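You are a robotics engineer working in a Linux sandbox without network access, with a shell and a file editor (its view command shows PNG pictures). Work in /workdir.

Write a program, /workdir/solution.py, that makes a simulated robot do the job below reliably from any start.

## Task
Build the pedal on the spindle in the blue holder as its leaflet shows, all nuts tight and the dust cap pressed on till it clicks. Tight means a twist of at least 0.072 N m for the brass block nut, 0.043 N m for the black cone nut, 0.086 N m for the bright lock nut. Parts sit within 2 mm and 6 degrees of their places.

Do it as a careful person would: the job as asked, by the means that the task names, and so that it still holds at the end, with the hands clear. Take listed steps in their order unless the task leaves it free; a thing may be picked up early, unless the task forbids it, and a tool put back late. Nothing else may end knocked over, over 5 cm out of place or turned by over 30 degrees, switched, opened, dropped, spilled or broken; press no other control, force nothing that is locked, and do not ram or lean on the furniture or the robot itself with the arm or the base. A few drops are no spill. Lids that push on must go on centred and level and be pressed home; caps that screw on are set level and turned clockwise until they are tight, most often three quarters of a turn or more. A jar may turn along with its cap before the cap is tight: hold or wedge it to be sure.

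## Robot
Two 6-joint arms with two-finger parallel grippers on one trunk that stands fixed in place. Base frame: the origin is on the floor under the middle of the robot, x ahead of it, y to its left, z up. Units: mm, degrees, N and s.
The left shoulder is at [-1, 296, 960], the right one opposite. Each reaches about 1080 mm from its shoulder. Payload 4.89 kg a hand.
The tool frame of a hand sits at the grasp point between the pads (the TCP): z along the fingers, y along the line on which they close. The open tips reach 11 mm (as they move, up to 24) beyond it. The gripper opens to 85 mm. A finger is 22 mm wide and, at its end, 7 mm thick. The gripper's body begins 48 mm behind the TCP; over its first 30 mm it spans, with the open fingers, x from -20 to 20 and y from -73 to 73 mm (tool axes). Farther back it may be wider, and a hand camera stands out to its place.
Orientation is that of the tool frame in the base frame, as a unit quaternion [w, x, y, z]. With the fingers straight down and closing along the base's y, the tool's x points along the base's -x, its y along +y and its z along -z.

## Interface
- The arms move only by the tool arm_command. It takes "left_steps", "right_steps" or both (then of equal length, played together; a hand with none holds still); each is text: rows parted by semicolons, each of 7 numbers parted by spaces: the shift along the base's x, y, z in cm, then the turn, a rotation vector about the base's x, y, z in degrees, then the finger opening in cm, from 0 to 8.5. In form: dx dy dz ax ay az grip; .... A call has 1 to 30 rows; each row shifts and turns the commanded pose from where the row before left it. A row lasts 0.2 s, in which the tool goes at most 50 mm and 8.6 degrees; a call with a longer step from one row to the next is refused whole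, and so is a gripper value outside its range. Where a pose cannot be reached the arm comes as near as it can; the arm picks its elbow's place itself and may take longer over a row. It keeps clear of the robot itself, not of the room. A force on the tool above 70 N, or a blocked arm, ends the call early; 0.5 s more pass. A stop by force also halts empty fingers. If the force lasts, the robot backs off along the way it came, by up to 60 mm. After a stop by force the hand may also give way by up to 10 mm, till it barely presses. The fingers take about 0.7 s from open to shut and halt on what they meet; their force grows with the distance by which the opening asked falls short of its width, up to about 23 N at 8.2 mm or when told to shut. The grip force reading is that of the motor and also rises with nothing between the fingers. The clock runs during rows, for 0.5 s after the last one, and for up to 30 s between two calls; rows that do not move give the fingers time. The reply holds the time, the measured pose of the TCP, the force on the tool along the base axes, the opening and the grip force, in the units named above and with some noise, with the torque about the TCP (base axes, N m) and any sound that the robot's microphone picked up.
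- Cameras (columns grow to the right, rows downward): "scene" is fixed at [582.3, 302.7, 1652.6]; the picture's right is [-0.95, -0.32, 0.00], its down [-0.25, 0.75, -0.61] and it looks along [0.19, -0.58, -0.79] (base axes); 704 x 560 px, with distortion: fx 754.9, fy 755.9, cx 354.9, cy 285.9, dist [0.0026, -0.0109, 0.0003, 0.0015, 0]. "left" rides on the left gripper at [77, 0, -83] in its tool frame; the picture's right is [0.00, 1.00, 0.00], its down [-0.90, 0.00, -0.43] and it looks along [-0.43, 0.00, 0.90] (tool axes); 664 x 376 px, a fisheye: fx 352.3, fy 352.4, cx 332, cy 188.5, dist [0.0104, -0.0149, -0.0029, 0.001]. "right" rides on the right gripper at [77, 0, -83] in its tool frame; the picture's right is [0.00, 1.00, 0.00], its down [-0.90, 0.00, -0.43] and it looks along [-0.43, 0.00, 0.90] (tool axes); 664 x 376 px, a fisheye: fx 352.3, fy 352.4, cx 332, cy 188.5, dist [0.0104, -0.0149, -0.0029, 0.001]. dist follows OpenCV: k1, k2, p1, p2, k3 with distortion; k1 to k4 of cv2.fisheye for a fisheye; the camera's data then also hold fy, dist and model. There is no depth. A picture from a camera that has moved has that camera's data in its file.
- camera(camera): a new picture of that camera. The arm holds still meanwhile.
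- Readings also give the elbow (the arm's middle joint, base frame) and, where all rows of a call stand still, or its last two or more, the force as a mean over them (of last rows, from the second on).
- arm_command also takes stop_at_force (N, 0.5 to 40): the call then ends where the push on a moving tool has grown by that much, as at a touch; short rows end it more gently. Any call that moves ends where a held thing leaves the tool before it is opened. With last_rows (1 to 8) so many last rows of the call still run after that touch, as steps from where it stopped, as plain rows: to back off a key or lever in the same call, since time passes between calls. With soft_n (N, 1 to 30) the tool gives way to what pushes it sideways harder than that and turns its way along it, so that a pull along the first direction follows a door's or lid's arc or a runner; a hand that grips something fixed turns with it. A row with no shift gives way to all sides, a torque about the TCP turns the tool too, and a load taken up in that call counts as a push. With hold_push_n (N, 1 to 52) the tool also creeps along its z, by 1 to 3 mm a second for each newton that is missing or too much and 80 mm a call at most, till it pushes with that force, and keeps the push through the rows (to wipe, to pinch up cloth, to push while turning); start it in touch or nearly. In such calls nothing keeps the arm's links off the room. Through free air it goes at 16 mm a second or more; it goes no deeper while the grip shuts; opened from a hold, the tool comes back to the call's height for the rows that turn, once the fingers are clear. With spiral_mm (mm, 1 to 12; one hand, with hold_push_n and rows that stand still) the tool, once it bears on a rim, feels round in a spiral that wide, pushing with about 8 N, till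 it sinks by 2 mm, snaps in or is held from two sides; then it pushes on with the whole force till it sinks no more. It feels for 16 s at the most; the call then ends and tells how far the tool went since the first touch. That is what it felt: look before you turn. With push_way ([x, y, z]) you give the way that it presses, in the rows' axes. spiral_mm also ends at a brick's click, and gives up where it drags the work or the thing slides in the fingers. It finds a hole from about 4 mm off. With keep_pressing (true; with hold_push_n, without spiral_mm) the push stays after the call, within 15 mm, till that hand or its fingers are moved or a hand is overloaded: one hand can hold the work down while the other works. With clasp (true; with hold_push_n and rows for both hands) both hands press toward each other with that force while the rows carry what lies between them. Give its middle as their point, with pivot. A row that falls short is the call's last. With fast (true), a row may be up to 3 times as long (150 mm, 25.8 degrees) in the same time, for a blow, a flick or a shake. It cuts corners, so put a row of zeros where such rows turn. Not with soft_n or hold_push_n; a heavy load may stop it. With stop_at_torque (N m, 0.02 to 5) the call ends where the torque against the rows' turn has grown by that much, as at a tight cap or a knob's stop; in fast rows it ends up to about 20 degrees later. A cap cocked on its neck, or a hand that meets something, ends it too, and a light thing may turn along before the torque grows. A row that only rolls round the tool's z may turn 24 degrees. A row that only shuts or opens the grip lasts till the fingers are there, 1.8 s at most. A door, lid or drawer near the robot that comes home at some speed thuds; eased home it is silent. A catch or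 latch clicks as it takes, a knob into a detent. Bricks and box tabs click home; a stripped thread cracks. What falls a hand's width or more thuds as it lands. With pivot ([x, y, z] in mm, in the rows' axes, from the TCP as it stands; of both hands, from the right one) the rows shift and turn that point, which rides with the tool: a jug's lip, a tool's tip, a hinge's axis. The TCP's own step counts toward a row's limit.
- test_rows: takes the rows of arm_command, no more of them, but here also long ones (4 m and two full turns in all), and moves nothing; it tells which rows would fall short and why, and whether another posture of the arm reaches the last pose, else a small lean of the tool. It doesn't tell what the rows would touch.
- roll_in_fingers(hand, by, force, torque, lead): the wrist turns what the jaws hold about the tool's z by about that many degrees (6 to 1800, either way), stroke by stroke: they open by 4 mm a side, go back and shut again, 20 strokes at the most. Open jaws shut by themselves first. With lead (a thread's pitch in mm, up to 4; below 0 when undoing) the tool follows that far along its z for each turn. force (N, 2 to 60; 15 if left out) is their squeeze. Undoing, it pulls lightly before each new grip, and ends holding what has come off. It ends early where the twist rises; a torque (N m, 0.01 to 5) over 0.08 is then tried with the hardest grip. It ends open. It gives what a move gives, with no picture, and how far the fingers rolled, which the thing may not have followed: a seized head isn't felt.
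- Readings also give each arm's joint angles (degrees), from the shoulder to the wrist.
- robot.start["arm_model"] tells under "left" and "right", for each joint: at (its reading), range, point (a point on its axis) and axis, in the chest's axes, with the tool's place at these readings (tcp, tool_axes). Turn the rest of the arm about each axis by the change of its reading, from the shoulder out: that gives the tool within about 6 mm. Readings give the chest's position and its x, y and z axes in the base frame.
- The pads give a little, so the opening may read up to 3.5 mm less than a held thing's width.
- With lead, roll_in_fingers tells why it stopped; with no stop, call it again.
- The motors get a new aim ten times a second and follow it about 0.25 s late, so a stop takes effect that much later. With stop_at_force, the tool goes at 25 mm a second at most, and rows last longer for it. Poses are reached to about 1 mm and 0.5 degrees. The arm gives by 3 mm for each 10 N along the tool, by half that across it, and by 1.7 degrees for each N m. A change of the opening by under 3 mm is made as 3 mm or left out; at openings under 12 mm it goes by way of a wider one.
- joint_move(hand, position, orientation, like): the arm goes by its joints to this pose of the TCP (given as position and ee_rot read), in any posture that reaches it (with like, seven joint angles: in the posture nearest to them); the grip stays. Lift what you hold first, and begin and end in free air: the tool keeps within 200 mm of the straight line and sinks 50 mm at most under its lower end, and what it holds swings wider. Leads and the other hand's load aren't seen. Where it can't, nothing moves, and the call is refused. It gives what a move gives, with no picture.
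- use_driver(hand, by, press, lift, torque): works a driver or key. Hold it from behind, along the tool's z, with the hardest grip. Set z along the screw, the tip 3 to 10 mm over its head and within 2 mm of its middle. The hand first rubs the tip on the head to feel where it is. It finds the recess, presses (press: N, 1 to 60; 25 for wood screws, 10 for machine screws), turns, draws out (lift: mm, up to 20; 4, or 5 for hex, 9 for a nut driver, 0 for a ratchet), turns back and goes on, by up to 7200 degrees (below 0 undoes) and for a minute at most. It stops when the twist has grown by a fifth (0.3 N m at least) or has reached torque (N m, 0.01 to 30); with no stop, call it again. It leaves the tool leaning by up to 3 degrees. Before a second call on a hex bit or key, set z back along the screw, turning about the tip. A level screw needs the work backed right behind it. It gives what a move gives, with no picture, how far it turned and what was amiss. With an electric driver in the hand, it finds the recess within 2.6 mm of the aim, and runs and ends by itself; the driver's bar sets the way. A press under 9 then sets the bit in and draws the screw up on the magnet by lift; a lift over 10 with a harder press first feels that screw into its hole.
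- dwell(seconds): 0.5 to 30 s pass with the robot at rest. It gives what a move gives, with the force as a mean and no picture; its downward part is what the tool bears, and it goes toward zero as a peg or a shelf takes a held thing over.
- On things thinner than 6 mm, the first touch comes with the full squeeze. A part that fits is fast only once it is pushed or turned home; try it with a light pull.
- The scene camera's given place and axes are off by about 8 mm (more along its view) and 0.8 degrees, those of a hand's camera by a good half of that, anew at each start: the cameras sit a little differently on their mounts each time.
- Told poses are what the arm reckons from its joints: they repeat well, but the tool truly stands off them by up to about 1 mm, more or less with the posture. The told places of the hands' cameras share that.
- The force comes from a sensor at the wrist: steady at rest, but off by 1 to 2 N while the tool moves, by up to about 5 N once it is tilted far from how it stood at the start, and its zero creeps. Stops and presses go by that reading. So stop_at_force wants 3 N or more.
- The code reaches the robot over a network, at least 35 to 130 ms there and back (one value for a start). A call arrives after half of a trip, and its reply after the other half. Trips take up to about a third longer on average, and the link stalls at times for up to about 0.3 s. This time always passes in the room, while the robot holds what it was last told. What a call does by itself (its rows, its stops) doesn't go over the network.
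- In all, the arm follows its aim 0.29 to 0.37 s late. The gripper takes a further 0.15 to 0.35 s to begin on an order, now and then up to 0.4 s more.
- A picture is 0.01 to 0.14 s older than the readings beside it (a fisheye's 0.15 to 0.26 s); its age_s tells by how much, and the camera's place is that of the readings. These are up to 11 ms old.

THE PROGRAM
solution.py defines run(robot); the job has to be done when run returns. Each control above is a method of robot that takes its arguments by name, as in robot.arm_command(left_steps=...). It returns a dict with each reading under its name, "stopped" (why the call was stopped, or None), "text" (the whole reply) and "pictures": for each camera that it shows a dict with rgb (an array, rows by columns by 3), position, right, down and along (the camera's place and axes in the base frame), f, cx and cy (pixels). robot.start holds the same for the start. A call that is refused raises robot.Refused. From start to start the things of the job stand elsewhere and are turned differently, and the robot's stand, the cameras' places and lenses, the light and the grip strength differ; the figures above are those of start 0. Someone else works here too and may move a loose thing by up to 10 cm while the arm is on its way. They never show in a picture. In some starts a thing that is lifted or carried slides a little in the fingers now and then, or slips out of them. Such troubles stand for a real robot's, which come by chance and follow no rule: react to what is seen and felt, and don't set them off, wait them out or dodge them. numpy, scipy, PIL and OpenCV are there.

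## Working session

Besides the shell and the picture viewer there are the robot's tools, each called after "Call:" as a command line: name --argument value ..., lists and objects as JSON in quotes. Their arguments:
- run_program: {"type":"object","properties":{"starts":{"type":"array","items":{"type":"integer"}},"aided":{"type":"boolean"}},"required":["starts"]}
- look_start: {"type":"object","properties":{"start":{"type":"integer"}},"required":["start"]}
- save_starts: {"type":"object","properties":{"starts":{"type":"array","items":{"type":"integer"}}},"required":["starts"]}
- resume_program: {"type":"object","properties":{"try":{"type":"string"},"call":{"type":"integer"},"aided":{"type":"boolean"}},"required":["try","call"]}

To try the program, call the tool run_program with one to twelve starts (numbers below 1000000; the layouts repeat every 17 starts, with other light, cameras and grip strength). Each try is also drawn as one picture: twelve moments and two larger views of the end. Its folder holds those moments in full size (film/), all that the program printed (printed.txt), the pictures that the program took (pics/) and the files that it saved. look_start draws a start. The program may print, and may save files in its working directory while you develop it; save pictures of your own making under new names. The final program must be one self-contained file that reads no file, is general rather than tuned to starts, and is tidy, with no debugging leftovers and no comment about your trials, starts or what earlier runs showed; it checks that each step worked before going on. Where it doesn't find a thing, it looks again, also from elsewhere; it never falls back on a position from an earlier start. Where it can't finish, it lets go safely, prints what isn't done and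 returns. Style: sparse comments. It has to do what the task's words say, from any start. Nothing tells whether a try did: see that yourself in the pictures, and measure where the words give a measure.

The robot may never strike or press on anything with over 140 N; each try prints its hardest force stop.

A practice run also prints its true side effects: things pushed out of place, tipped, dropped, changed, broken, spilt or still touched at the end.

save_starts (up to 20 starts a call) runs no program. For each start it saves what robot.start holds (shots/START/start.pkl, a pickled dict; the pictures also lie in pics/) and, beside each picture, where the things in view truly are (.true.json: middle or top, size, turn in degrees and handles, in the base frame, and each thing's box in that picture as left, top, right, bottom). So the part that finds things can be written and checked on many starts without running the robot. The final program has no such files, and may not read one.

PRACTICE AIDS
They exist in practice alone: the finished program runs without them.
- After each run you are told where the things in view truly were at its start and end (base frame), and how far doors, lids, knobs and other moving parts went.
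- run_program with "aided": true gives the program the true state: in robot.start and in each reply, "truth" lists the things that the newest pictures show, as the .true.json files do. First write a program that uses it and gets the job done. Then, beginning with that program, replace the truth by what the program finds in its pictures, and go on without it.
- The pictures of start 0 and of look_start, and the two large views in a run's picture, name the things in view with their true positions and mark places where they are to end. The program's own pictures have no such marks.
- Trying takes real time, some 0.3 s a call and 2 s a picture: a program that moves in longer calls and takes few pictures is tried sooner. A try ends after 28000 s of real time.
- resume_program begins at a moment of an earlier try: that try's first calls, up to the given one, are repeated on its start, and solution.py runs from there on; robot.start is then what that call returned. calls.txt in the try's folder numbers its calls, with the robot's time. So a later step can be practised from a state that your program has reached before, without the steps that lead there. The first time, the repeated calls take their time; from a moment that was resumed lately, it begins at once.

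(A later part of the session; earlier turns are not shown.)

```bash
cd /workdir/dev; cat t_plan.py t_why.py; cat p2_cam.py p6_loose.py; cat /tmp/a.txt /tmp/b.txt | cut -c1-200 | head -120
```

```text
from dv import *
import builtins
show=lambda *a,**k: None
def scene(s):
    fn=f'/workdir/dev/cache/scene{s}.pkl'
    class R: start=pickle.load(open(f'/workdir/shots/{s}/start.pkl','rb'))
    w=Builder(R()); world=w.world
    site,B=pickle.load(open(f'/workdir/dev/cache/site{s}.pkl','rb'))
    if not os.path.exists(fn):
        V,told,M=mv_mount(s)
        pickle.dump((M,[find_wall(V,site,side) for side in (-1,1)],find_leaflets(V,site)),open(fn,'wb'))
    w.mount,edges,world.leaflets=pickle.load(open(fn,'rb'))
    holder=site@pose(R=rz(90)); world.holder,world.site,world.table=holder,site,site[2,3]; world.fixed.append((HOLDER,holder))
    for side,edge in zip((-1,1),edges):
        if edge is not None:
            inward=-side*site[:3,1]; world.walls.append((inward,inward@site[:3,3]-edge))
    world.leaflet_tree=cKDTree(world.leaflets)
    for (stands,parts),T in zip(BOARDS,B):
        world.boards.append(T); world.fixed+=[(BOARD,T),(stands,T)]; world.parts+=[Part(n,sh,T@at) for n,sh,at in parts]
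    loose=[Part('frame',FRAME,None),Part('tread block',BLOCK,None),Part('tread block',BLOCK,None),Part('dust cap',CAP,None)]
    world.parts+=loose
    for p,T in zip(loose,pickle.load(open(f'/workdir/dev/cache/world{s}.pkl','rb'))): p.T=T
    for p in loose:
        tidy_pose(p)
        if p.T[2,2]>.99: p.T=pose([*p.middle[:2],world.support(p.T[:3,3])],swing(p.T[:3,2],Z)@p.T[:3,:3])
    w.arm.T=world.site@pose([0,0,185],hand_rot(0))
    return w
def tidy_pose(p):
    if p.shape in REVERSIBLE and p.T[2,2]<0: p.T=p.T@end_for_end(p.shape)
    if p.shape in ROUND and abs(p.T[2,2])<.97: p.T=p.T@pose(R=rz(bearing(p.T[2,:2])))
class Dry(Builder):
    txt=''
    def go(w,T,opening):
        w.arm.grip=w.arm.width=opening; ok=w.route(T) is not None; w.arm.T=T
        w.txt+='' if ok else '!ROUTE'
    def locate(w,part): tidy_pose(part); part.doubtful=False
    def pick(w,part,g,opening,way):
        q=place(inv(g.G),part.shape.middle)-Z*pad_tip(g.width)
        w.txt+=' [%d w%g x%.0f d%.0f l%.0f]'%(g.pitch,g.width,q[0],-q[2],angle_between((part.T@g.G)[:3,2],-Z)); w.go(shifted(part.T@g.G,45*way),opening)
        w.arm.T=shifted(part.T@g.G,56*way+4*Z); w.held,w.hold,w.grasp=part,inv(g.G),g
    def set_down(w):
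        part,g=w.held,w.grasp
        _,there,rest=w.way_to_rest(part,w.hold,g.width)
        w.txt+=' put%d>%d^%.0f'%(angle_between(there[:3,2],Z),angle_between(rest[:3,2],Z),place(there,part.shape.rim)[:,2].min()-w.world.table); w.go(shifted(there,28*Z)@g.G,g.width); part.T=rest; w.held=None; part.doubtful=True
        w.arm.T=shifted(there@g.G,-40*(there@g.G)[:3,2])
    def dry(w,step,part=None):
        part=part or w.part(step.name); seat,tip,base,top=w.target(step); w.txt=step.name.split()[-1]+'@%d'%angle_between(part.T[:3,2],Z)
        onward=lambda hold,width: w.way_down(part,hold,width,seat,top)
        try:
            w.fetch(part,onward); g=w.grasp
            _,spin,drop=onward(w.hold,g.width); seat=seat@spin; w.txt+=(' d%d'%drop if drop else ''); w.go(w.sighting(seat@g.G,w.world.table+SPINDLE_TOP+10-seat[2,3]),g.width)
            w.arm.T=shifted(seat@g.G,drop*Z-40*(seat@g.G)[:3,2])
        except Failed: w.txt+=' !NONE'
        w.held=None; part.T=shifted(seat,-THREAD*Z*bool(step.twist)); part.fitted=True
        return w.txt
P=builtins.print
if __name__=='__main__':
  for s in map(int,sys.argv[1:] or GOOD):
    builtins.print=lambda *a,**k: None
    w=scene(s); w.__class__=Dry; out=[]; t0=time.time()
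    for part in w.world.parts:
        if part.shape in (BLOCK,CAP) and part.T[2,2]<.97:
            w.txt='pre '+part.name
            try: w.fetch(part)
            except Failed: w.txt+=' !NONE'
            out.append(w.txt)
    for step in STEPS:
        txt=w.dry(step)
        if '!' in txt or '@0' not in txt or 'put' in txt: out.append(txt)
    P(s,'%.0fs'%(time.time()-t0),' | '.join(out),flush=True)
from t_plan import *
import collections
def plot(w,part,S=2.2,half=100):
    world=w.world; c=part.middle; im=np.full((int(2*half*S),)*2+(3,),255,np.uint8)
    for Pn,red in ((world.points([part]),0),(place(part.T,part.shape.skin),1)):
        Pn=Pn[(Pn[:,2]<world.table+150)]; Pn=Pn[np.argsort(Pn[:,2])]
        for p in Pn[norm((Pn-c)[:,:2])<half*1.5]:
            h=np.clip((p[2]-world.table)/100,0,1)**.5
            col=(0,0,255) if red else tuple(int(x) for x in cv2.applyColorMap(np.uint8([[255*(1-h)]]),cv2.COLORMAP_VIRIDIS)[0,0])
            cv2.circle(im,(int((half-(p[1]-c[1]))*S),int((half-(p[0]-c[0]))*S)),1,col,-1)
    return im
if __name__=='__main__':
  ims=[]
  for s,name,k in ((1,'tread block',1),(4,'frame',0),(14,'frame',0),(15,'dust cap',0),(8,'frame',0),(5,'frame',0)):
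    builtins.print=lambda *a,**k: None
    w=scene(s); world=w.world; builtins.print=P
    part=[p for p in world.parts if p.name==name][k]; ims.append(plot(w,part))
    loc=place(inv(world.site),part.middle); sk=place(part.T,part.shape.skin)
    print(s,name,'site xyz',loc.round(),'axis',(world.site[:3,:3].T@part.T[:3,2]).round(2),'x',(world.site[:3,:3].T@part.T[:3,0]).round(2),'lowest',(sk[:,2]-world.support(sk)).min().round(1))
    why=collections.Counter(); start=part.T; others=world.points([part]); others=others[norm(others-part.middle)<330]
    for part.T in [start]+[start@end_for_end(part.shape)]*(part.shape in REVERSIBLE):
      for g in grasps(part.shape):
        T=part.T@g.G; k='P' if g.width<3 else ''
        if T[2,2]>-.45 or abs(T[2,1])>.5: continue
        if world.room(T)<0: why[k+'room']+=1
        elif world.clearance(T,g.width,others[:0])<.3: why[k+'table/wall']+=1
        elif world.clearance(T,g.width,others)<.3: why[k+'things']+=1
        elif not w.way_in(part,g,others): why[k+'way']+=1
        elif not w.way_to_rest(part,inv(g.G),g.width): why[k+'stand']+=1
        else: why[k+'ok']+=1
    print('   ',dict(why))
  mont(ims,3,'/workdir/pics/m.png')
# ---------------------------------------------------------------- the hand camera

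def pad_tip(opening):
    """How far the fingertips reach beyond the tool point at an opening."""
    return np.sqrt(57.1 ** 2 - (opening / 2 - 6.3) ** 2) - 33.25


class View:
    """One picture of the fisheye hand camera."""

    def __init__(self, picture, opening, cast=0):
        u, _, vt = np.linalg.svd(np.array([picture['right'], picture['down'], picture['along']], float).T)
        self.told = pose(picture['position'], u @ vt)
        self.T = self.told
        self.picture, self.rgb, self.opening = picture, np.asarray(picture['rgb']), opening
        self.f = np.float32([picture['f'], picture.get('fy', picture['f'])])
        self.middle = np.float32([picture['cx'], picture['cy']])
        self.k = np.float32(picture['dist'])
        self.tool, self.changed = None, 1.0
        self.free = self.open = np.ones(self.rgb.shape[:2], np.float32)
        red, green, blue = np.log(self.soft() + 8).transpose(2, 0, 1)
        self.colour = np.dstack([(red + green + blue) / 3, red - blue, green - (red + blue) / 2]) - cast

    def soft(self):
        return cv2.GaussianBlur(self.rgb.astype(np.float32), (0, 0), 0.6)

    def slopes(self):
        soft = self.soft()
        level = 32 * (cv2.GaussianBlur(soft, (0, 0), 4) + 25)
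        return cv2.Scharr(soft, -1, 1, 0) / level, cv2.Scharr(soft, -1, 0, 1) / level

    @property
    def eye(self):
        return self.T[:3, 3]

    def bend(self, t):
        t2, k = t * t, self.k
        return 1 + t2 * (k[0] + t2 * (k[1] + t2 * (k[2] + t2 * k[3])))

    def local_px(self, q):
        r = np.sqrt(q[..., 0] ** 2 + q[..., 1] ** 2) + 1e-9
        t = np.minimum(np.arctan2(r, q[..., 2]), 1.4)
        return q[..., :2] * (t * self.bend(t) / r)[..., None] * self.f + self.middle

    def px(self, P):
        P = np.asarray(P)
        T = self.T.astype(np.float32) if P.dtype == np.float32 else self.T
        return self.local_px((P - T[:3, 3]) @ T[:3, :3])

    def local_ray(self, uv):
        a = (np.asarray(uv, float) - self.middle) / self.f
        t = d = norm(a) + 1e-12
        for _ in range(5):
            t = d / self.bend(t)
        return np.concatenate([a * (np.sin(t) / d)[..., None], np.cos(t)[..., None]], -1)

    def ray(self, uv):
        return self.local_ray(uv) @ self.T[:3, :3].T

    def at_height(self, uv, z):
        d = self.ray(uv)
        return self.eye + d * ((z - self.eye[2]) / d[..., 2])[..., None]

    def mount(self, told_mount, true_mount):
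        """Places the camera by its calibrated mount and masks the fingers."""
        self.tool = self.told @ inv(told_mount)
        self.T = self.tool @ true_mount
        self.free = np.zeros(self.rgb.shape[:2], np.float32)
        self.free[2:-2, 2:-2] = 1
        half, tip = self.opening / 2, pad_tip(self.opening)
        for side in (-1, 1):
            for x, ys, zs in ((11.5, (half - 0.3, half + 7.5), (tip - 38, tip + 0.5)),
                              (9, (half + 6, half + 13), (tip - 45, tip - 4)),
                              (21, (half - 1, half + 34), (tip - 70, tip - 39))):
                corners = grid(np.linspace(-x, x, 3), side * np.array(ys), np.linspace(*zs, 4)).reshape(-1, 3)
                outline = cv2.convexHull(np.round(self.px(place(self.tool, corners))).astype(np.int32))
                cv2.fillConvexPoly(self.free, outline, 0)
        self.free = self.open = cv2.erode(self.free, np.ones((3, 3), np.uint8))
        return self

    def compare(self, old, height, known):
        """Marks what has changed since an older picture from the same place, leaving out the known points."""
        ray = self.ray(grid(*map(np.arange, self.free.shape))[..., ::-1])
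        uv = old.px(self.eye + ray * (self.eye[2] - height) / np.maximum(-ray[..., 2:], 0.1))
        before, kernel = sample(old.colour, uv), np.ones((3, 3), np.uint8)
        now = self.colour - np.median((self.colour - before)[::4, ::4], (0, 1))
        more, less = np.maximum(now - cv2.dilate(before, kernel), 0), np.maximum(cv2.erode(before, kernel) - now, 0)
        self.changed = np.clip((more @ np.float32([0.3, 2, 2]) + less @ np.float32([1, 2, 2]) - 0.04) / 0.1, 0, 1)
        self.open = self.free * cv2.erode(sample(old.free, uv), kernel)
        for u, v in np.unique(np.round(self.px(known) / 2).astype(int), axis=0) * 2:
            cv2.circle(self.open, (int(u), int(v)), 4, 0, -1)
        return self


def seen(views, P):
    """Brightness, warmth and greenness at places P in each view; NaN where a view doesn't show them."""
    found = []
    for view in views:
        uv = view.px(P)
        found.append(np.where(sample(view.free, uv)[..., None] > 0.9, sample(view.colour, uv), np.float32('nan')))
    return np.array(found)


def share(views, cue, P):
    """The share of the views that show a cue, which was not there before, at places P."""
    total = sum(sample(np.dstack([cue(v) * v.changed * v.open, v.open]).astype(np.float32), v.px(P.astype(np.float32))) for v in views)
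    return total[..., 0] / (total[..., 1] + 0.5)


def mosaic(views, P):
    """The median of what the views show at places P."""
    stack = np.sort(seen(views, P), 0)
    count = np.isfinite(stack).sum(0, keepdims=True)
    return np.take_along_axis(stack, np.maximum(count - 1, 0) // 2, 0)[0]


def matched_rays(views):
    """Rays to features that pairs of nearby views share: first views, second views and both rays."""
    sift, matcher = cv2.SIFT_create(900, contrastThreshold=0.025), cv2.BFMatcher()
    features = []
    for v in views:
        mask = cv2.erode(v.free, np.ones((21, 21), np.uint8)).astype(np.uint8)
        points, descriptors = sift.detectAndCompute(cv2.cvtColor(v.rgb, cv2.COLOR_RGB2GRAY), mask)
        features.append((v.local_ray(np.reshape([p.pt for p in points], (-1, 2)) - 0.25), descriptors))
    found = []
    for i, j in itertools.combinations(range(len(views)), 2):
        if min(len(features[i][0]), len(features[j][0])) > 10 and 40 < norm(views[i].eye - views[j].eye) < 260:
            good = [a for a, b in matcher.knnMatch(features[i][1], features[j][1], 2) if a.distance < 0.7 * b.distance]
            for m in sorted(good, key=lambda m: m.distance)[:60]:
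                found.append((i, j, features[i][0][m.queryIdx], features[j][0][m.trainIdx]))
    return [np.array(column) for column in zip(*found)]


def epipolar_errors(cameras, matches):
    i, j, a, b = matches
    a, b = np.einsum('nij,nj->ni', cameras[i, :3, :3], a), np.einsum('nij,nj->ni', cameras[j, :3, :3], b)
    baseline = unit(cameras[j, :3, 3] - cameras[i, :3, 3])
    across = np.hypot(norm(np.cross(a, baseline)), norm(np.cross(b, baseline)))
    return 350 * np.sum(np.cross(a, b) * baseline, -1) / across


def calibrate(views, told):
    """The camera's true place on the hand, from features seen in several views."""
    matches, tools = matched_rays(views), np.array([v.tool for v in views])
    if len(matches) < 4 or len(matches[0]) < 100:
        raise Failed('the pictures have too few features to calibrate the camera')
    mount = lambda x: pose(told[:3, 3] + x[:3], turn(x[3:]) @ told[:3, :3])
    x = np.zeros(6)
    for limit, scale in ((20, 2), (3, 0.4)):
        keep = abs(epipolar_errors(tools @ mount(x), matches)) < limit
        good = [column[keep] for column in matches]
        x = least_squares(lambda x: np.r_[epipolar_errors(tools @ mount(x), good), x[:3] / 5, x[3:] / 0.5], x,
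                          loss='cauchy', f_scale=scale).x
    return mount(x)


# ---------------------------------------------------------------- finding loose parts

def grey_cue(view):
    brightness, warmth, _ = view.colour.transpose(2, 0, 1)
    return np.clip((0.26 - warmth) / 0.08, 0, 1) * (warmth > -0.1) * np.clip((5.3 - brightness) / 0.4, 0, 1)


def thin_cue(view, size=27):
    soft = cv2.GaussianBlur(view.rgb, (0, 0), 0.8)
    d = np.log(soft + 8.0) - np.log(cv2.medianBlur(soft, size) + 8.0)
    return cv2.GaussianBlur(np.clip((abs(d.mean(-1)) + 2 * abs(d[..., 0] - d[..., 2]) - 0.08) / 0.15, 0, 1), (0, 0), 1.5)


class Volume:
    """For each small cell of a box on the table, how much more the views show a cue there than around it."""
    STEP = 3.0

    def __init__(self, views, cue, surround, low, high):
        self.low = np.asarray(low, float)
        self.P = grid(*[np.arange(a, b, self.STEP) for a, b in zip(low, high)]).astype(np.float32)
        shown = np.concatenate([share(views, cue, slab) for slab in np.array_split(self.P, 3)])
        inner = np.maximum(shown - 0.8 * ndimage.gaussian_filter(shown, surround / self.STEP), 0)[1:-1, 1:-1, 1:-1]
        self.value = np.pad(inner, 1)

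    def index(self, P):
        index = np.rint((P - self.low) / self.STEP).astype(np.int32)
        return tuple(np.clip(index[..., k], 0, n - 1) for k, n in enumerate(self.value.shape))

    def erase(self, points, cells=1):
        mask = np.zeros(self.value.shape, bool)
        mask[self.index(points)] = True
        self.value[ndimage.binary_dilation(mask, iterations=cells)] = 0

    def seeds(self, count):
        soft = ndimage.gaussian_filter(self.value, 0.8)
        ridge = sum(soft == ndimage.maximum_filter1d(soft, 5, axis) for axis in range(3)) >= 2
        return self.P[ridge][np.argsort(-soft[ridge])[:count]]

    def match(self, poses, inside, outside=None):
        """How well the cue fills the inside points and not the outside ones, for things that rest on the bench."""
        at = lambda points: points @ poses[..., :3, :3].swapaxes(-1, -2) + poses[..., None, :3, 3]
        score = np.sqrt(self.value[self.index(at(inside))]).mean(-1)
        if outside is None:
            return score
        lowest = at(inside)[..., 2].min(-1) - self.low[2]
        return score - 0.7 * self.value[self.index(at(outside))].mean(-1) - 0.02 * np.maximum(abs(lowest - 9) - 8, 0)

    def rods(self, length, count):
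        """Poses whose z runs along the best straight stretches."""
        ways = sphere(1200)[:600]
        seeds, steps = self.seeds(3000), np.linspace(-0.5, 0.5, 9)[:, None, None] * length
        scores = np.array([np.sqrt(self.value[self.index(seeds + steps * way)]).mean(0) for way in ways])
        best = [pose(seeds[i], swing(Z, ways[scores[:, i].argmax()])) for i in np.argsort(-scores.max(0))[:count * 8]]
        return np.array(distinct(best, 0 * Z, 11, count))

    def settle(self, poses, inside, outside, count):
        """Improves poses by a random local search; returns the best distinct ones."""
        rng, middle = np.random.default_rng(0), inside.mean(0)
        for size in (5, 4, 3, 2, 1.5, 1):
            moves = np.tile(np.eye(4), (120, 1, 1))
            moves[1:, :3, :3] = turn(rng.normal(size=(119, 3)) * size * 0.8)
            moves[1:, :3, 3] = rng.normal(size=(119, 3)) * size * [0.5, 0.5, 1.6] + middle - moves[1:, :3, :3] @ middle
            tries = poses[:, None] @ moves
            scores = self.match(tries, inside, outside)
            poses = tries[np.arange(len(poses)), scores.argmax(1)]
        return distinct(poses[np.argsort(-scores.max(1))], middle, 24, count)


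def distinct(poses, middle, gap, count):
    found, places = [], np.zeros((0, 3))
    for T in poses:
        if len(found) < count and (norm(places - place(T, middle)) > gap).all():
            found.append(T)
            places = np.vstack([places, place(T, middle)])
    return found


def rings(radius, heights, count=6):
    return np.array([[*xy, z] for z in heights for xy in arc(radius, 0, 360 - 360 / count, count)])


def end_for_end(shape):
    return pose(2 * shape.middle * Z, turn(180 * X))


def block_guesses(volume, count):
    inside, outside = rings(7, np.linspace(4, 78, 7), 4), np.vstack([rings(20, (15, 41, 67)), rings(5, (-8, 90), 4)])
    return [[T @ pose(R=rz(roll)) for roll in (0, 30, 60, 90, 120, 150)]
            for T in volume.settle(volume.rods(70, 100) @ pose(-41 * Z), inside, outside, count)]


def cap_guesses(volume, count):
    inside, outside = rings(7, (-7, 0, 7), 4), np.vstack([rings(21, (0, 8)), rings(7, (22, 30), 3)])
    starts = np.array([pose(p) for p in volume.seeds(2000)])
    found = distinct(starts[np.argsort(-volume.match(starts, inside, outside))][:300], 0 * Z, 20, count)
    leans = [np.eye(3), turn(180 * X)] + [rz(yaw) @ turn(90 * X) for yaw in range(0, 360, 30)]
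    return [[T @ pose(R=R) @ pose(-CAP.middle) for R in leans] for T in found]


def frame_guesses(volume, count):
    bolts = grid([-BOLT, BOLT], [0], np.linspace(8, 96, 12)).reshape(2, -1, 3)
    inside = np.vstack([*bolts, grid([-32, -16, 16, 32], [-6, 6], [2]).reshape(-1, 3)])
    outside = grid([-BOLT, BOLT], [0], [-14, 112]).reshape(-1, 3)
    rolls = np.array([pose(R=rz(roll)) @ flip @ pose([BOLT, 0, -z]) for roll in range(0, 360, 5)
                      for flip in (np.eye(4), pose(R=turn(180 * X))) for z in (38, 52, 66)])
    tries = volume.rods(75, 150)[:, None] @ rolls
    scores = np.minimum(*[volume.match(tries, bolt) for bolt in bolts]) + volume.match(tries, inside, outside)
    order = np.argsort(-scores.max(1))[:50]
    found = volume.settle(tries[order, scores.argmax(1)[order]], inside, outside, count)
    return [[T @ way @ pose(z * Z) for way in (np.eye(4), end_for_end(FRAME)) for z in (-6, 0, 6)] for T in found]


def resting(shape, R):
    """The pose with rotation R in which a part stands on level ground, its middle over the origin."""
    return pose([*-(R @ shape.middle)[:2], -(shape.rim @ R.T)[:, 2].min()], R)


def resting_turns(shape):
    """The ways in which a dropped part may come to lie."""
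    flat = [rz(yaw) for yaw in (range(0, 180, 10) if shape is PLATE else (0, 20, 40) if shape in NUTS else (0,))]
    if shape in (LOWER_CUP, UPPER_CUP, CAP):
        return flat + [turn(180 * X)] + [rz(yaw) @ swing(shape.settled(Y), -Z) for yaw in range(0, 360, 30)]
    if shape is BARREL or shape in NUTS:
        return flat + [rz(yaw) @ turn(90 * X) for yaw in range(0, 180, 10 if shape is BARREL else 30)]
    return flat


def tipped_turns(shape):
    """The ways in which a small part may lean on the edge of something."""
    return [turn(28 * (rz(yaw) @ X)) @ R for R in resting_turns(shape)[:3] for yaw in range(0, 360, 60) if abs(R[2, 2]) > 0.99]


def dropped_guesses(shape, views, world, count):
    """Poses of a small part at the spots where the bench has changed most in its outline, each lot with that match."""
    step = 2.0
    P = level_grid(world.site, np.arange(-440, 360, step), np.arange(-400, 500, step))
    P[..., 2] = world.support(P) + min(shape.size[2] * 0.7, 8)
    cue = share(views, lambda view: thin_cue(view, 55) * (view.colour[..., 1] > -0.12), P).astype(np.float32)
    rests = [pose(R=world.site[:3, :3]) @ resting(shape, R) for R in resting_turns(shape)]
    matches = []
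    for rest in rests:
        inside = np.zeros((61, 61), np.uint8)
        outline = (place(rest, shape.rim) @ world.site[:3, :3])[:, 1::-1] / step + 30
        cv2.fillConvexPoly(inside, cv2.convexHull(np.round(outline).astype(np.int32)), 1)
        around = ndimage.binary_dilation(inside, iterations=6) & ~ndimage.binary_dilation(inside, iterations=2)
        matches.append(cv2.filter2D(cue, -1, (inside / inside.sum() - around / around.sum()).astype(np.float32)))
    matches = np.array(matches)
    best = matches.max(0)
    peaks = np.argwhere((best == ndimage.maximum_filter(best, 11)) & (best > 0.06))
    guesses = []
    for i, j in sorted(peaks, key=lambda peak: -best[tuple(peak)])[:count]:
        likely = np.argsort(-matches[:, i, j])[:3 if shape in (PLATE, BARREL) else None]
        guesses.append((best[i, j], [shifted(rests[k], [*P[i, j, :2], world.support(P[i, j])]) for k in likely]))
    return guesses


def any_freedom(shape, T, shift, angle):
    spin = [T[:3, 2] * angle * 2] * (shape not in ROUND)
    return freedom(shift * np.eye(3), [T[:3, 0] * angle, T[:3, 1] * angle] + spin)


def fineness(shape):
    return 2.2 if shape in TALL else 1.1


def best_fit(shape, guesses, views, shift, angle, others=()):
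    views = nearest_views(views, place(guesses[0], shape.middle), 6)
    if not views:
        return guesses[0], 0.0
    fits = [fit(shape, T, views, any_freedom(shape, T, shift, angle), spacing=1.6 * fineness(shape), rounds=1, tries=12, others=others) for T in guesses]
    T = max(fits, key=lambda found: found[1])[0]
    return fit(shape, T, views, any_freedom(shape, T, shift / 2, angle / 2), spacing=1.15 * fineness(shape), rounds=1, others=others)


0 L 15 step 10 [ -53. -166.   14.] 27s cup@179 [170 w18.8 x5 d2 l10] put179>179^0 [169 w18.8 x5 d2 l10] put179>179^0 [169 w18.8 x5 d2 l10] put179>179^0 [169 w18.8 x5 d2 l10] put179>179^0 [169 w18.8 x5
5 L 10 step 12 [ -37. -157.   16.] 20s nut@89 [-99 w14.95 x-5 d5 l10] put36>0^0 [-34 w13 x-8 d1 l35]
6 L 7 step 8 [-111.  175.    6.] 9s nut@89 [89 w12.65 x-5 d5 l0] put152>179^1 [-35 w11 x-8 d2 l35]
7 L 16 step 10 [-119. -141.   14.] 20s cup@179 [170 w18.8 x5 d2 l10] put179>179^0 [169 w18.8 x5 d2 l10] put179>179^0 [169 w18.8 x5 d2 l10] put179>179^0 [169 w18.8 x5 d2 l10] put179>179^0 [169 w18.8 x5
11 L 1 step 2 [ -45. -137.   14.] 29s cup@179 [-180 w22 x0 d-2 l0] put126>125^0 [65 w22 x-9 d4 l60] put42>0^0 [-38 w22 x-8 d3 l38]
15 L 16 step 11 [ 18. -13.  27.] 54s cage@0 !NONE
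31 L 9 step 14 [  27. -283.   15.] 18s nut@89 [29 w13.8 x-8 d2 l60] put22>0^0 [0 w12 x-0 d2 l0] put0>0^0 [0 w12 x-0 d2 l0] put0>0^0 [0 w12 x0 d2 l0] put0>0^0 [0 w12 x-0 d2 l0] put0>0^0 [0 w12 x0 d2 l0
32 L 15 step 2 [-34. -83.   6.] 28s cup@179 [-180 w22 x0 d-2 l0] put125>125^0 [-103 w22 x4 d1 l22] put44>0^2 [-38 w22 x-8 d3 l38]
36 L 5 step 2 [ -21. -152.   17.] 20s cup@126 [91 w22 x-5 d4 l35] put44>0^2 [-38 w22 x-8 d3 l38]
37 L 2 step 11 [-49. -11.   2.] 58s cage@0 !NONE
41 L 10 step 15 [ 99. -23.  11.] 50s cap@179 [-170 w25.8 x0 d7 l10] put105>90^0 [30 w25.8 x-4 d7 l60]
45 L 16 step 9 [-52.  75.   4.] 45s nut@0 [0 w11 x-5 d3 l0] put0>0^0 [-35 w11 x-8 d2 l35]
46 L 8 step 14 [  84. -192.   15.] 24s nut@89 [-99 w13.8 x5 d2 l10] put147>179^0 [0 w12 x-0 d2 l0] put0>0^0 [0 w12 x-0 d2 l0] put0>0^0 [0 w12 x0 d2 l0] put0>0^0 [0 w12 x-0 d2 l0] put0>0^0 [0 w12 x0 d2
52 L 16 step 9 [-34.  67.   4.] 56s nut@0 [-10 w11 x-0 d1 l10] put0>0^0 [-35 w11 x-8 d2 l35]
55 L 16 step 13 [-42. -21.   1.] 56s washer@0 !NONE
59 L 14 step 9 [48. -0.  6.] 41s nut@89 [-124 w8 x-5 d1 l35] put89>90^0 [-89 w12.65 x-7 d4 l0] put26>0^0 [-35 w11 x-8 d2 l35]
62 L 7 step 9 [-18.   8.  29.] 61s nut@0 !NONE
63 L 7 step 8 [-41.  -2.   6.] 38s nut@89 !NONE
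64 L 8 step 15 [-37.  67.  13.] 76s cap@90 [-9 w24.3 x-0 d2 l10] put89>90^0 [30 w25.8 x-4 d7 l60]
66 L 16 step 14 [-14. -75.   6.] 47s nut@89 [-79 w13.8 x-5 d2 l10] put17>0^2 [0 w12 x0 d2 l0] put0>0^0 [0 w12 x-0 d2 l0] put0>0^0 [0 w12 x0 d2 l0] put0>0^0 [0 w12 x-0 d2 l0] put0>0^0 [0 w12 x0 d2 l0] 
69 L 0 step 9 [-19.  17.  29.] 65s nut@0 !NONE
```

```bash
cd /workdir/dev; cat ed.py x3.py dbg.py mk.py lg.sh; sed -n 1,200p p5_scene.py
```

```text
def sub(fn,a,b,count=1):
    s=open(fn).read(); assert a in s,(fn,a); open(fn,'w').write(s.replace(a,b,count))
def between(fn,a,b,new):
    s=open(fn).read(); i=s.index(a); j=s.index(b,i) if b else len(s); open(fn,'w').write(s[:i]+new+s[j:])
NAMES='seal cage cup frame barrel block1 block2 plate nut1 nut2 cup2 cage2 cone washer lock cap'.split()
def run(robot):
    robot=Counted(robot,limit=int(ARGS[3]) if len(ARGS)>3 else 2600); first,last=ARGS[:2]; n='survey'; t0=time.process_time()
    try:
        if first=='start':
            w=Builder(robot); w.survey(); save(w,'survey'); first='survey'
        else:
            w=restore(robot,glob.glob('/workdir/runs/%s*/ck_%s.pkl'%(ARGS[2],first))[0]); w.__class__=Builder; w.arm.clicked=False
        if first=='survey': w.prepare(); save(w,'prep'); first='prep'
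        names=['prep']+NAMES
        for n,step in list(zip(NAMES,STEPS))[names.index(first):names.index(last)]:
            print('==',n); w.do(step); save(w,n)
        msg='DONE'
    except (Failed,Hopeless,robot.Refused) as e:
        msg='STOPPED at %s: %r'%(n,e)
    if last=='cap': w.retire()
    print('.'*3000+'\n'+msg,'cpu',round(time.process_time()-t0),'real',round(time.time()-robot.t0))
import pickle, os, glob, time
np.set_printoptions(precision=2, suppress=True, linewidth=170, legacy='1.25')
class Counted:
    def __init__(s, robot, n=0, limit=300): s.__dict__.update(r=robot, n=n, left=limit, t0=time.time(), start=robot.start, Refused=robot.Refused)
    last = {}
    def __getattr__(s, k):
        f = getattr(s.r, k)
        def g(**kw):
            s.n += 1; s.left -= 1
            if s.left < 0 or time.time() - s.t0 > 16000: raise SystemExit('call or time limit')
            out = f(**kw)
            if k != 'camera':
                s.last = out
                odd = [l for l in out['text'].splitlines() if not l.startswith(('left', 'right', 'chest', 'clock')) and 'changed by as much' not in l and 'grew' not in l and 'torque' not in l and 'stops so far' not in l]
                if odd: print('  !!', s.n, odd)
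                with open('log.txt', 'a') as fh:
                    fh.write('%d %.1f %s %s -> p %s w %s F %s M %s | %s | %s\n' % (s.n, out.get('clock', 0), k, {a: (b if not isinstance(b, str) else '%d rows %s' % (b.count(';') + 1, b[:50])) for a, b in kw.items()},
                        out.get('right_position'), out.get('right_gripper_width'), out.get('right_mean force', out.get('right_wrist_force')), out.get('right_moment'), out.get('stopped'),
                        {a: b for a, b in out.items() if not a.startswith(('left', 'right', 'chest')) and a not in ('text', 'pictures', 'clock', 'stopped', 'truth')}))
            return out
        return g
class _P(pickle.Pickler):
    def persistent_id(s, o):
        if isinstance(o, Counted): return 'robot'
        if isinstance(o, Shape):
            for k, v in globals().items():
                if v is o: return k
        if isinstance(o, type) and globals().get(o.__name__) is o and o.__module__ == __name__: return o.__name__
        return None
def save(w, name):
    with open('ck_%s.pkl' % name, 'wb') as f: _P(f).dump(w)
    print('CK', name, 'call', w.robot.n, getattr(w.robot, 'last', {}).get('clock'))
    open('ck_%s.n' % name, 'w').write(str(w.robot.n))
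def restore(robot, path):
    class U(pickle.Unpickler):
        def persistent_load(s, k): return robot if k == 'robot' else globals()[k]
    if robot is not None: robot.n = int(open(path[:-3] + 'n').read())
    return U(open(path, 'rb')).load()
def overlay(view,items,centre,half=40,S=5,gamma=.7,spacing=1.5):
    u=np.round(view.px(centre)).astype(int)
    A=np.array([[S,0,S*(half-u[0])],[0,S,S*(half-u[1])]],float)
    im=cv2.warpAffine(np.ascontiguousarray(view.rgb[:,:,::-1]),A,(int(2*half*S),int(2*half*S)),flags=cv2.INTER_CUBIC)
    im=(255*(im/255.)**gamma).astype(np.uint8)
    for k,(sh,T) in enumerate(items):
        P,_=sh.edges(place(inv(T),view.eye),spacing)
        for q in view.px(place(T,P))@A[:,:2].T+A[:,2]:
            cv2.circle(im,tuple(np.round(q*16).astype(int)),12,[(0,0,255),(0,255,0),(255,0,255),(255,255,0)][k%4],-1,cv2.LINE_AA,4)
    return im[::-1,::-1].copy()
SHOWN = [0]
def show(label, view, items, centre=None, half=None):
    sh, T = items[0]
    centre = place(T, sh.middle) if centre is None else centre
    half = half or int(np.clip(norm(sh.size) * 0.7 * 350 / norm(view.eye - centre) + 12, 40, 180))
    im = overlay(view, items, centre, half, 180 / half, spacing=max(1.2, half / 35))
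    cv2.putText(im, label, (3, 14), 0, .45, (0, 255, 255)); SHOWN[0] += 1
    cv2.imwrite('ov_%03d.png' % SHOWN[0], im)
import glob,sys
src=''.join(open(f).read() for f in sorted(glob.glob('/workdir/dev/p[0-9]*_*.py')))
if len(sys.argv)>1:
    src=src.replace('def run(robot)','def final_run(robot)')+'\n'+open('/workdir/dev/dbg.py').read()+'\nARGS=%r\n'%sys.argv[2:]+open('/workdir/dev/'+sys.argv[1]).read()
else:
    src=''.join(l for l in src.splitlines(True) if not l.rstrip().endswith('#dbg'))
compile(src,'s','exec'); open('/workdir/solution.py','w').write(src.rstrip()+'\n')
#!/bin/bash
awk -v a=$2 -v b=$3 '$1>=a && $1<=b' /workdir/runs/$1*/log.txt | sed -E "s/arm_command \{'right_steps': '([0-9]+) rows [^']*'/\1r/; s/stopped in row ([0-9]+) \(right hand\)/ST\1/; s/\| \{\}//; s/\| None//; s/'//g" | cut -c1-${4:-170}
# ---------------------------------------------------------------- finding the bench

def level_grid(T, xs, ys, z=0.0):
    return place(T, grid(xs, ys, [z])[:, :, 0])


def find_table_height(views):
    heights = np.arange(600, 900, 6.0)
    spread = []
    for z in heights:
        stack = seen(views, level_grid(pose(), np.arange(450, 900, 8), np.arange(-550, 0, 8), z))[..., 0]
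        stack = stack[:, np.isfinite(stack).all(0)]
        stack -= stack.mean(1, keepdims=True)
        spread.append(np.minimum(stack.std(0), 0.15).mean() if stack.shape[1] > 300 else 1)
    return heights[np.argmin(spread)] - 4


def colour_cast(views, table):
    """What to take off the colours so that the table's wood has its usual ones."""
    colour = mosaic(views, level_grid(pose(), np.arange(450, 900, 8), np.arange(-550, 0, 8), table))
    return np.float32([0, np.nanpercentile(colour[..., 1], 60) - 0.33, np.nanpercentile(colour[..., 2], 25) - 0.012])


def find_holder(views, table):
    """Rough places of blue things on the table that have the holder's size, the likeliest first."""
    step = 3.0
    P = level_grid(pose(), np.arange(300, 1150, step), np.arange(-800, 400, step), table + 20)
    warmth = np.nan_to_num(mosaic(views, P)[..., 1], nan=0.1)
    labels, count = ndimage.label(ndimage.binary_opening(ndimage.binary_closing(warmth < -0.08, iterations=2), iterations=2))
    found = []
    for label in range(1, count + 1):
        blob = labels == label
        if 2500 < blob.sum() * step ** 2 < 13000:
            around = ndimage.binary_dilation(blob, iterations=8) & ~ndimage.binary_dilation(blob, iterations=3)
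            centre, (a, b), angle = cv2.minAreaRect(P[blob][:, :2].astype(np.float32))
            misfit = abs(max(a, b) - 125) + 2 * abs(min(a, b) - 62) + 100 * np.mean(warmth[around] < 0.15)
            found.append((misfit, pose([*centre, table], rz(90 + wrap(angle - 90 * (a > b), 180)))))
    return [T for misfit, T in sorted(found, key=lambda item: item[0]) if misfit < 100]


def nearest_views(views, point, count):
    showing = [v for v in views if sample(v.free, v.px(point)) > 0.9]
    return sorted(showing, key=lambda v: norm(v.eye - point))[:count]


def find_boards(views, site):
    """The two boards next to the holder: (stands, parts, pose) of each."""
    step = 3.0
    axis = np.arange(-480, 481, step)
    colour = np.nan_to_num(mosaic(views, level_grid(site, axis, axis, 9)))
    table = np.median(colour[abs(axis + 270) < 60][:, abs(axis) < 200].reshape(-1, 3), 0)
    pale = np.clip((colour[..., 2] - table[2] - 0.012) / 0.025, 0, 1) * (colour[..., 1] > 0.08)
    peaks, middle = [], (len(axis) - 1) / 2
    for yaw in range(-90, 90, 3):
        turned = cv2.warpAffine(pale, cv2.getRotationMatrix2D((middle, middle), -yaw, 1), pale.shape)
        inner, outer = cv2.blur(turned, (59, 85)), cv2.blur(turned, (67, 93))
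        match = inner - (outer * 67 * 93 - inner * 59 * 85) / (67 * 93 - 59 * 85)
        for i, j in np.argwhere((match == ndimage.maximum_filter(match, 41)) & (match > 0.3)):
            peaks.append((match[i, j], site @ pose(R=rz(yaw)) @ pose([axis[i], axis[j], 0])))
    places = []
    for _, T in sorted(peaks, key=lambda peak: -peak[0]):
        if norm(T[:3, 3] - site[:3, 3]) < 380 and all(norm(T[:3, 3] - other[:3, 3]) > 170 for other in places):
            places.append(T)
    options = [T @ pose(R=rz(yaw)) for T in places[:3] for yaw in (0, 180)]
    found = []
    for stands, parts in BOARDS:
        spots = np.array([place(at, shape.middle) for _, shape, at in parts])
        ring = np.column_stack([arc(24, 0, 315, 8), np.zeros(8)])
        patch = np.column_stack([arc(4, 0, 300, 6), np.zeros(6)])
        marks = [np.nan_to_num(abs(mosaic(views, place(T, spots[:, None] + patch))[..., :2]
                                   - np.median(mosaic(views, place(T, spots[:, None] + ring)), 1)[:, None, :2])).sum(-1).mean(1)
                 for T in options]
        quality = [np.minimum(mark, 0.3).mean() for mark in marks]
        if not options or max(quality) < 0.15:
            return None
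        T = options[int(np.argmax(quality))]
        T, score = fit(BOARD, T, nearest_views(views, T[:3, 3], 8), upright_freedom(4, 1, 2), spacing=8)
        found.append((stands, parts, shifted(T, Z * (site[2, 3] - T[2, 3]))))
    return found


def find_wall(views, site, side):
    """How far from the holder the table ends at a green wall on that side (1 left, -1 right), if it does."""
    out = np.arange(100, 600, 2.0)
    colour = np.nan_to_num(mosaic(views, level_grid(site, np.arange(-150, 150, 10), side * out)))
    wood = np.median(colour[..., 1], 0) > 0.15
    green = ndimage.binary_opening(~wood & (np.median(colour[..., 2], 0) > 0.05), iterations=10)
    return out[wood & (out < out[green].min())].max() if green.any() and wood.any() else None


def find_leaflets(views, site):
    """Points on the leaflets that lean behind the holder."""
    ahead, across = np.arange(100, 330, 2.0), np.arange(-400, 600, 5.0)
    colour = np.nan_to_num(mosaic(views, level_grid(site, ahead, across)))
    white = (abs(colour[..., 1] - 0.03) < 0.1) & (colour[..., 0] > np.median(colour[:20, :, 0]) - 0.05) & (colour[..., 2] < 0.04)
    white = ndimage.binary_opening(white, np.ones((3, 9)))
    foot = ndimage.grey_opening(np.where(white.any(0), ahead[white.argmax(0)], 999), 13)
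    feet = np.column_stack([foot, across, 0 * foot])[foot < foot.min() + 45]
    slope = np.arange(0, 330, 5.0)[:, None] * (turn(Y * LEAFLET_LEAN) @ Z)
    return place(site, feet[:, None] + slope).reshape(-1, 3) if white.any() else np.zeros((0, 3))
```

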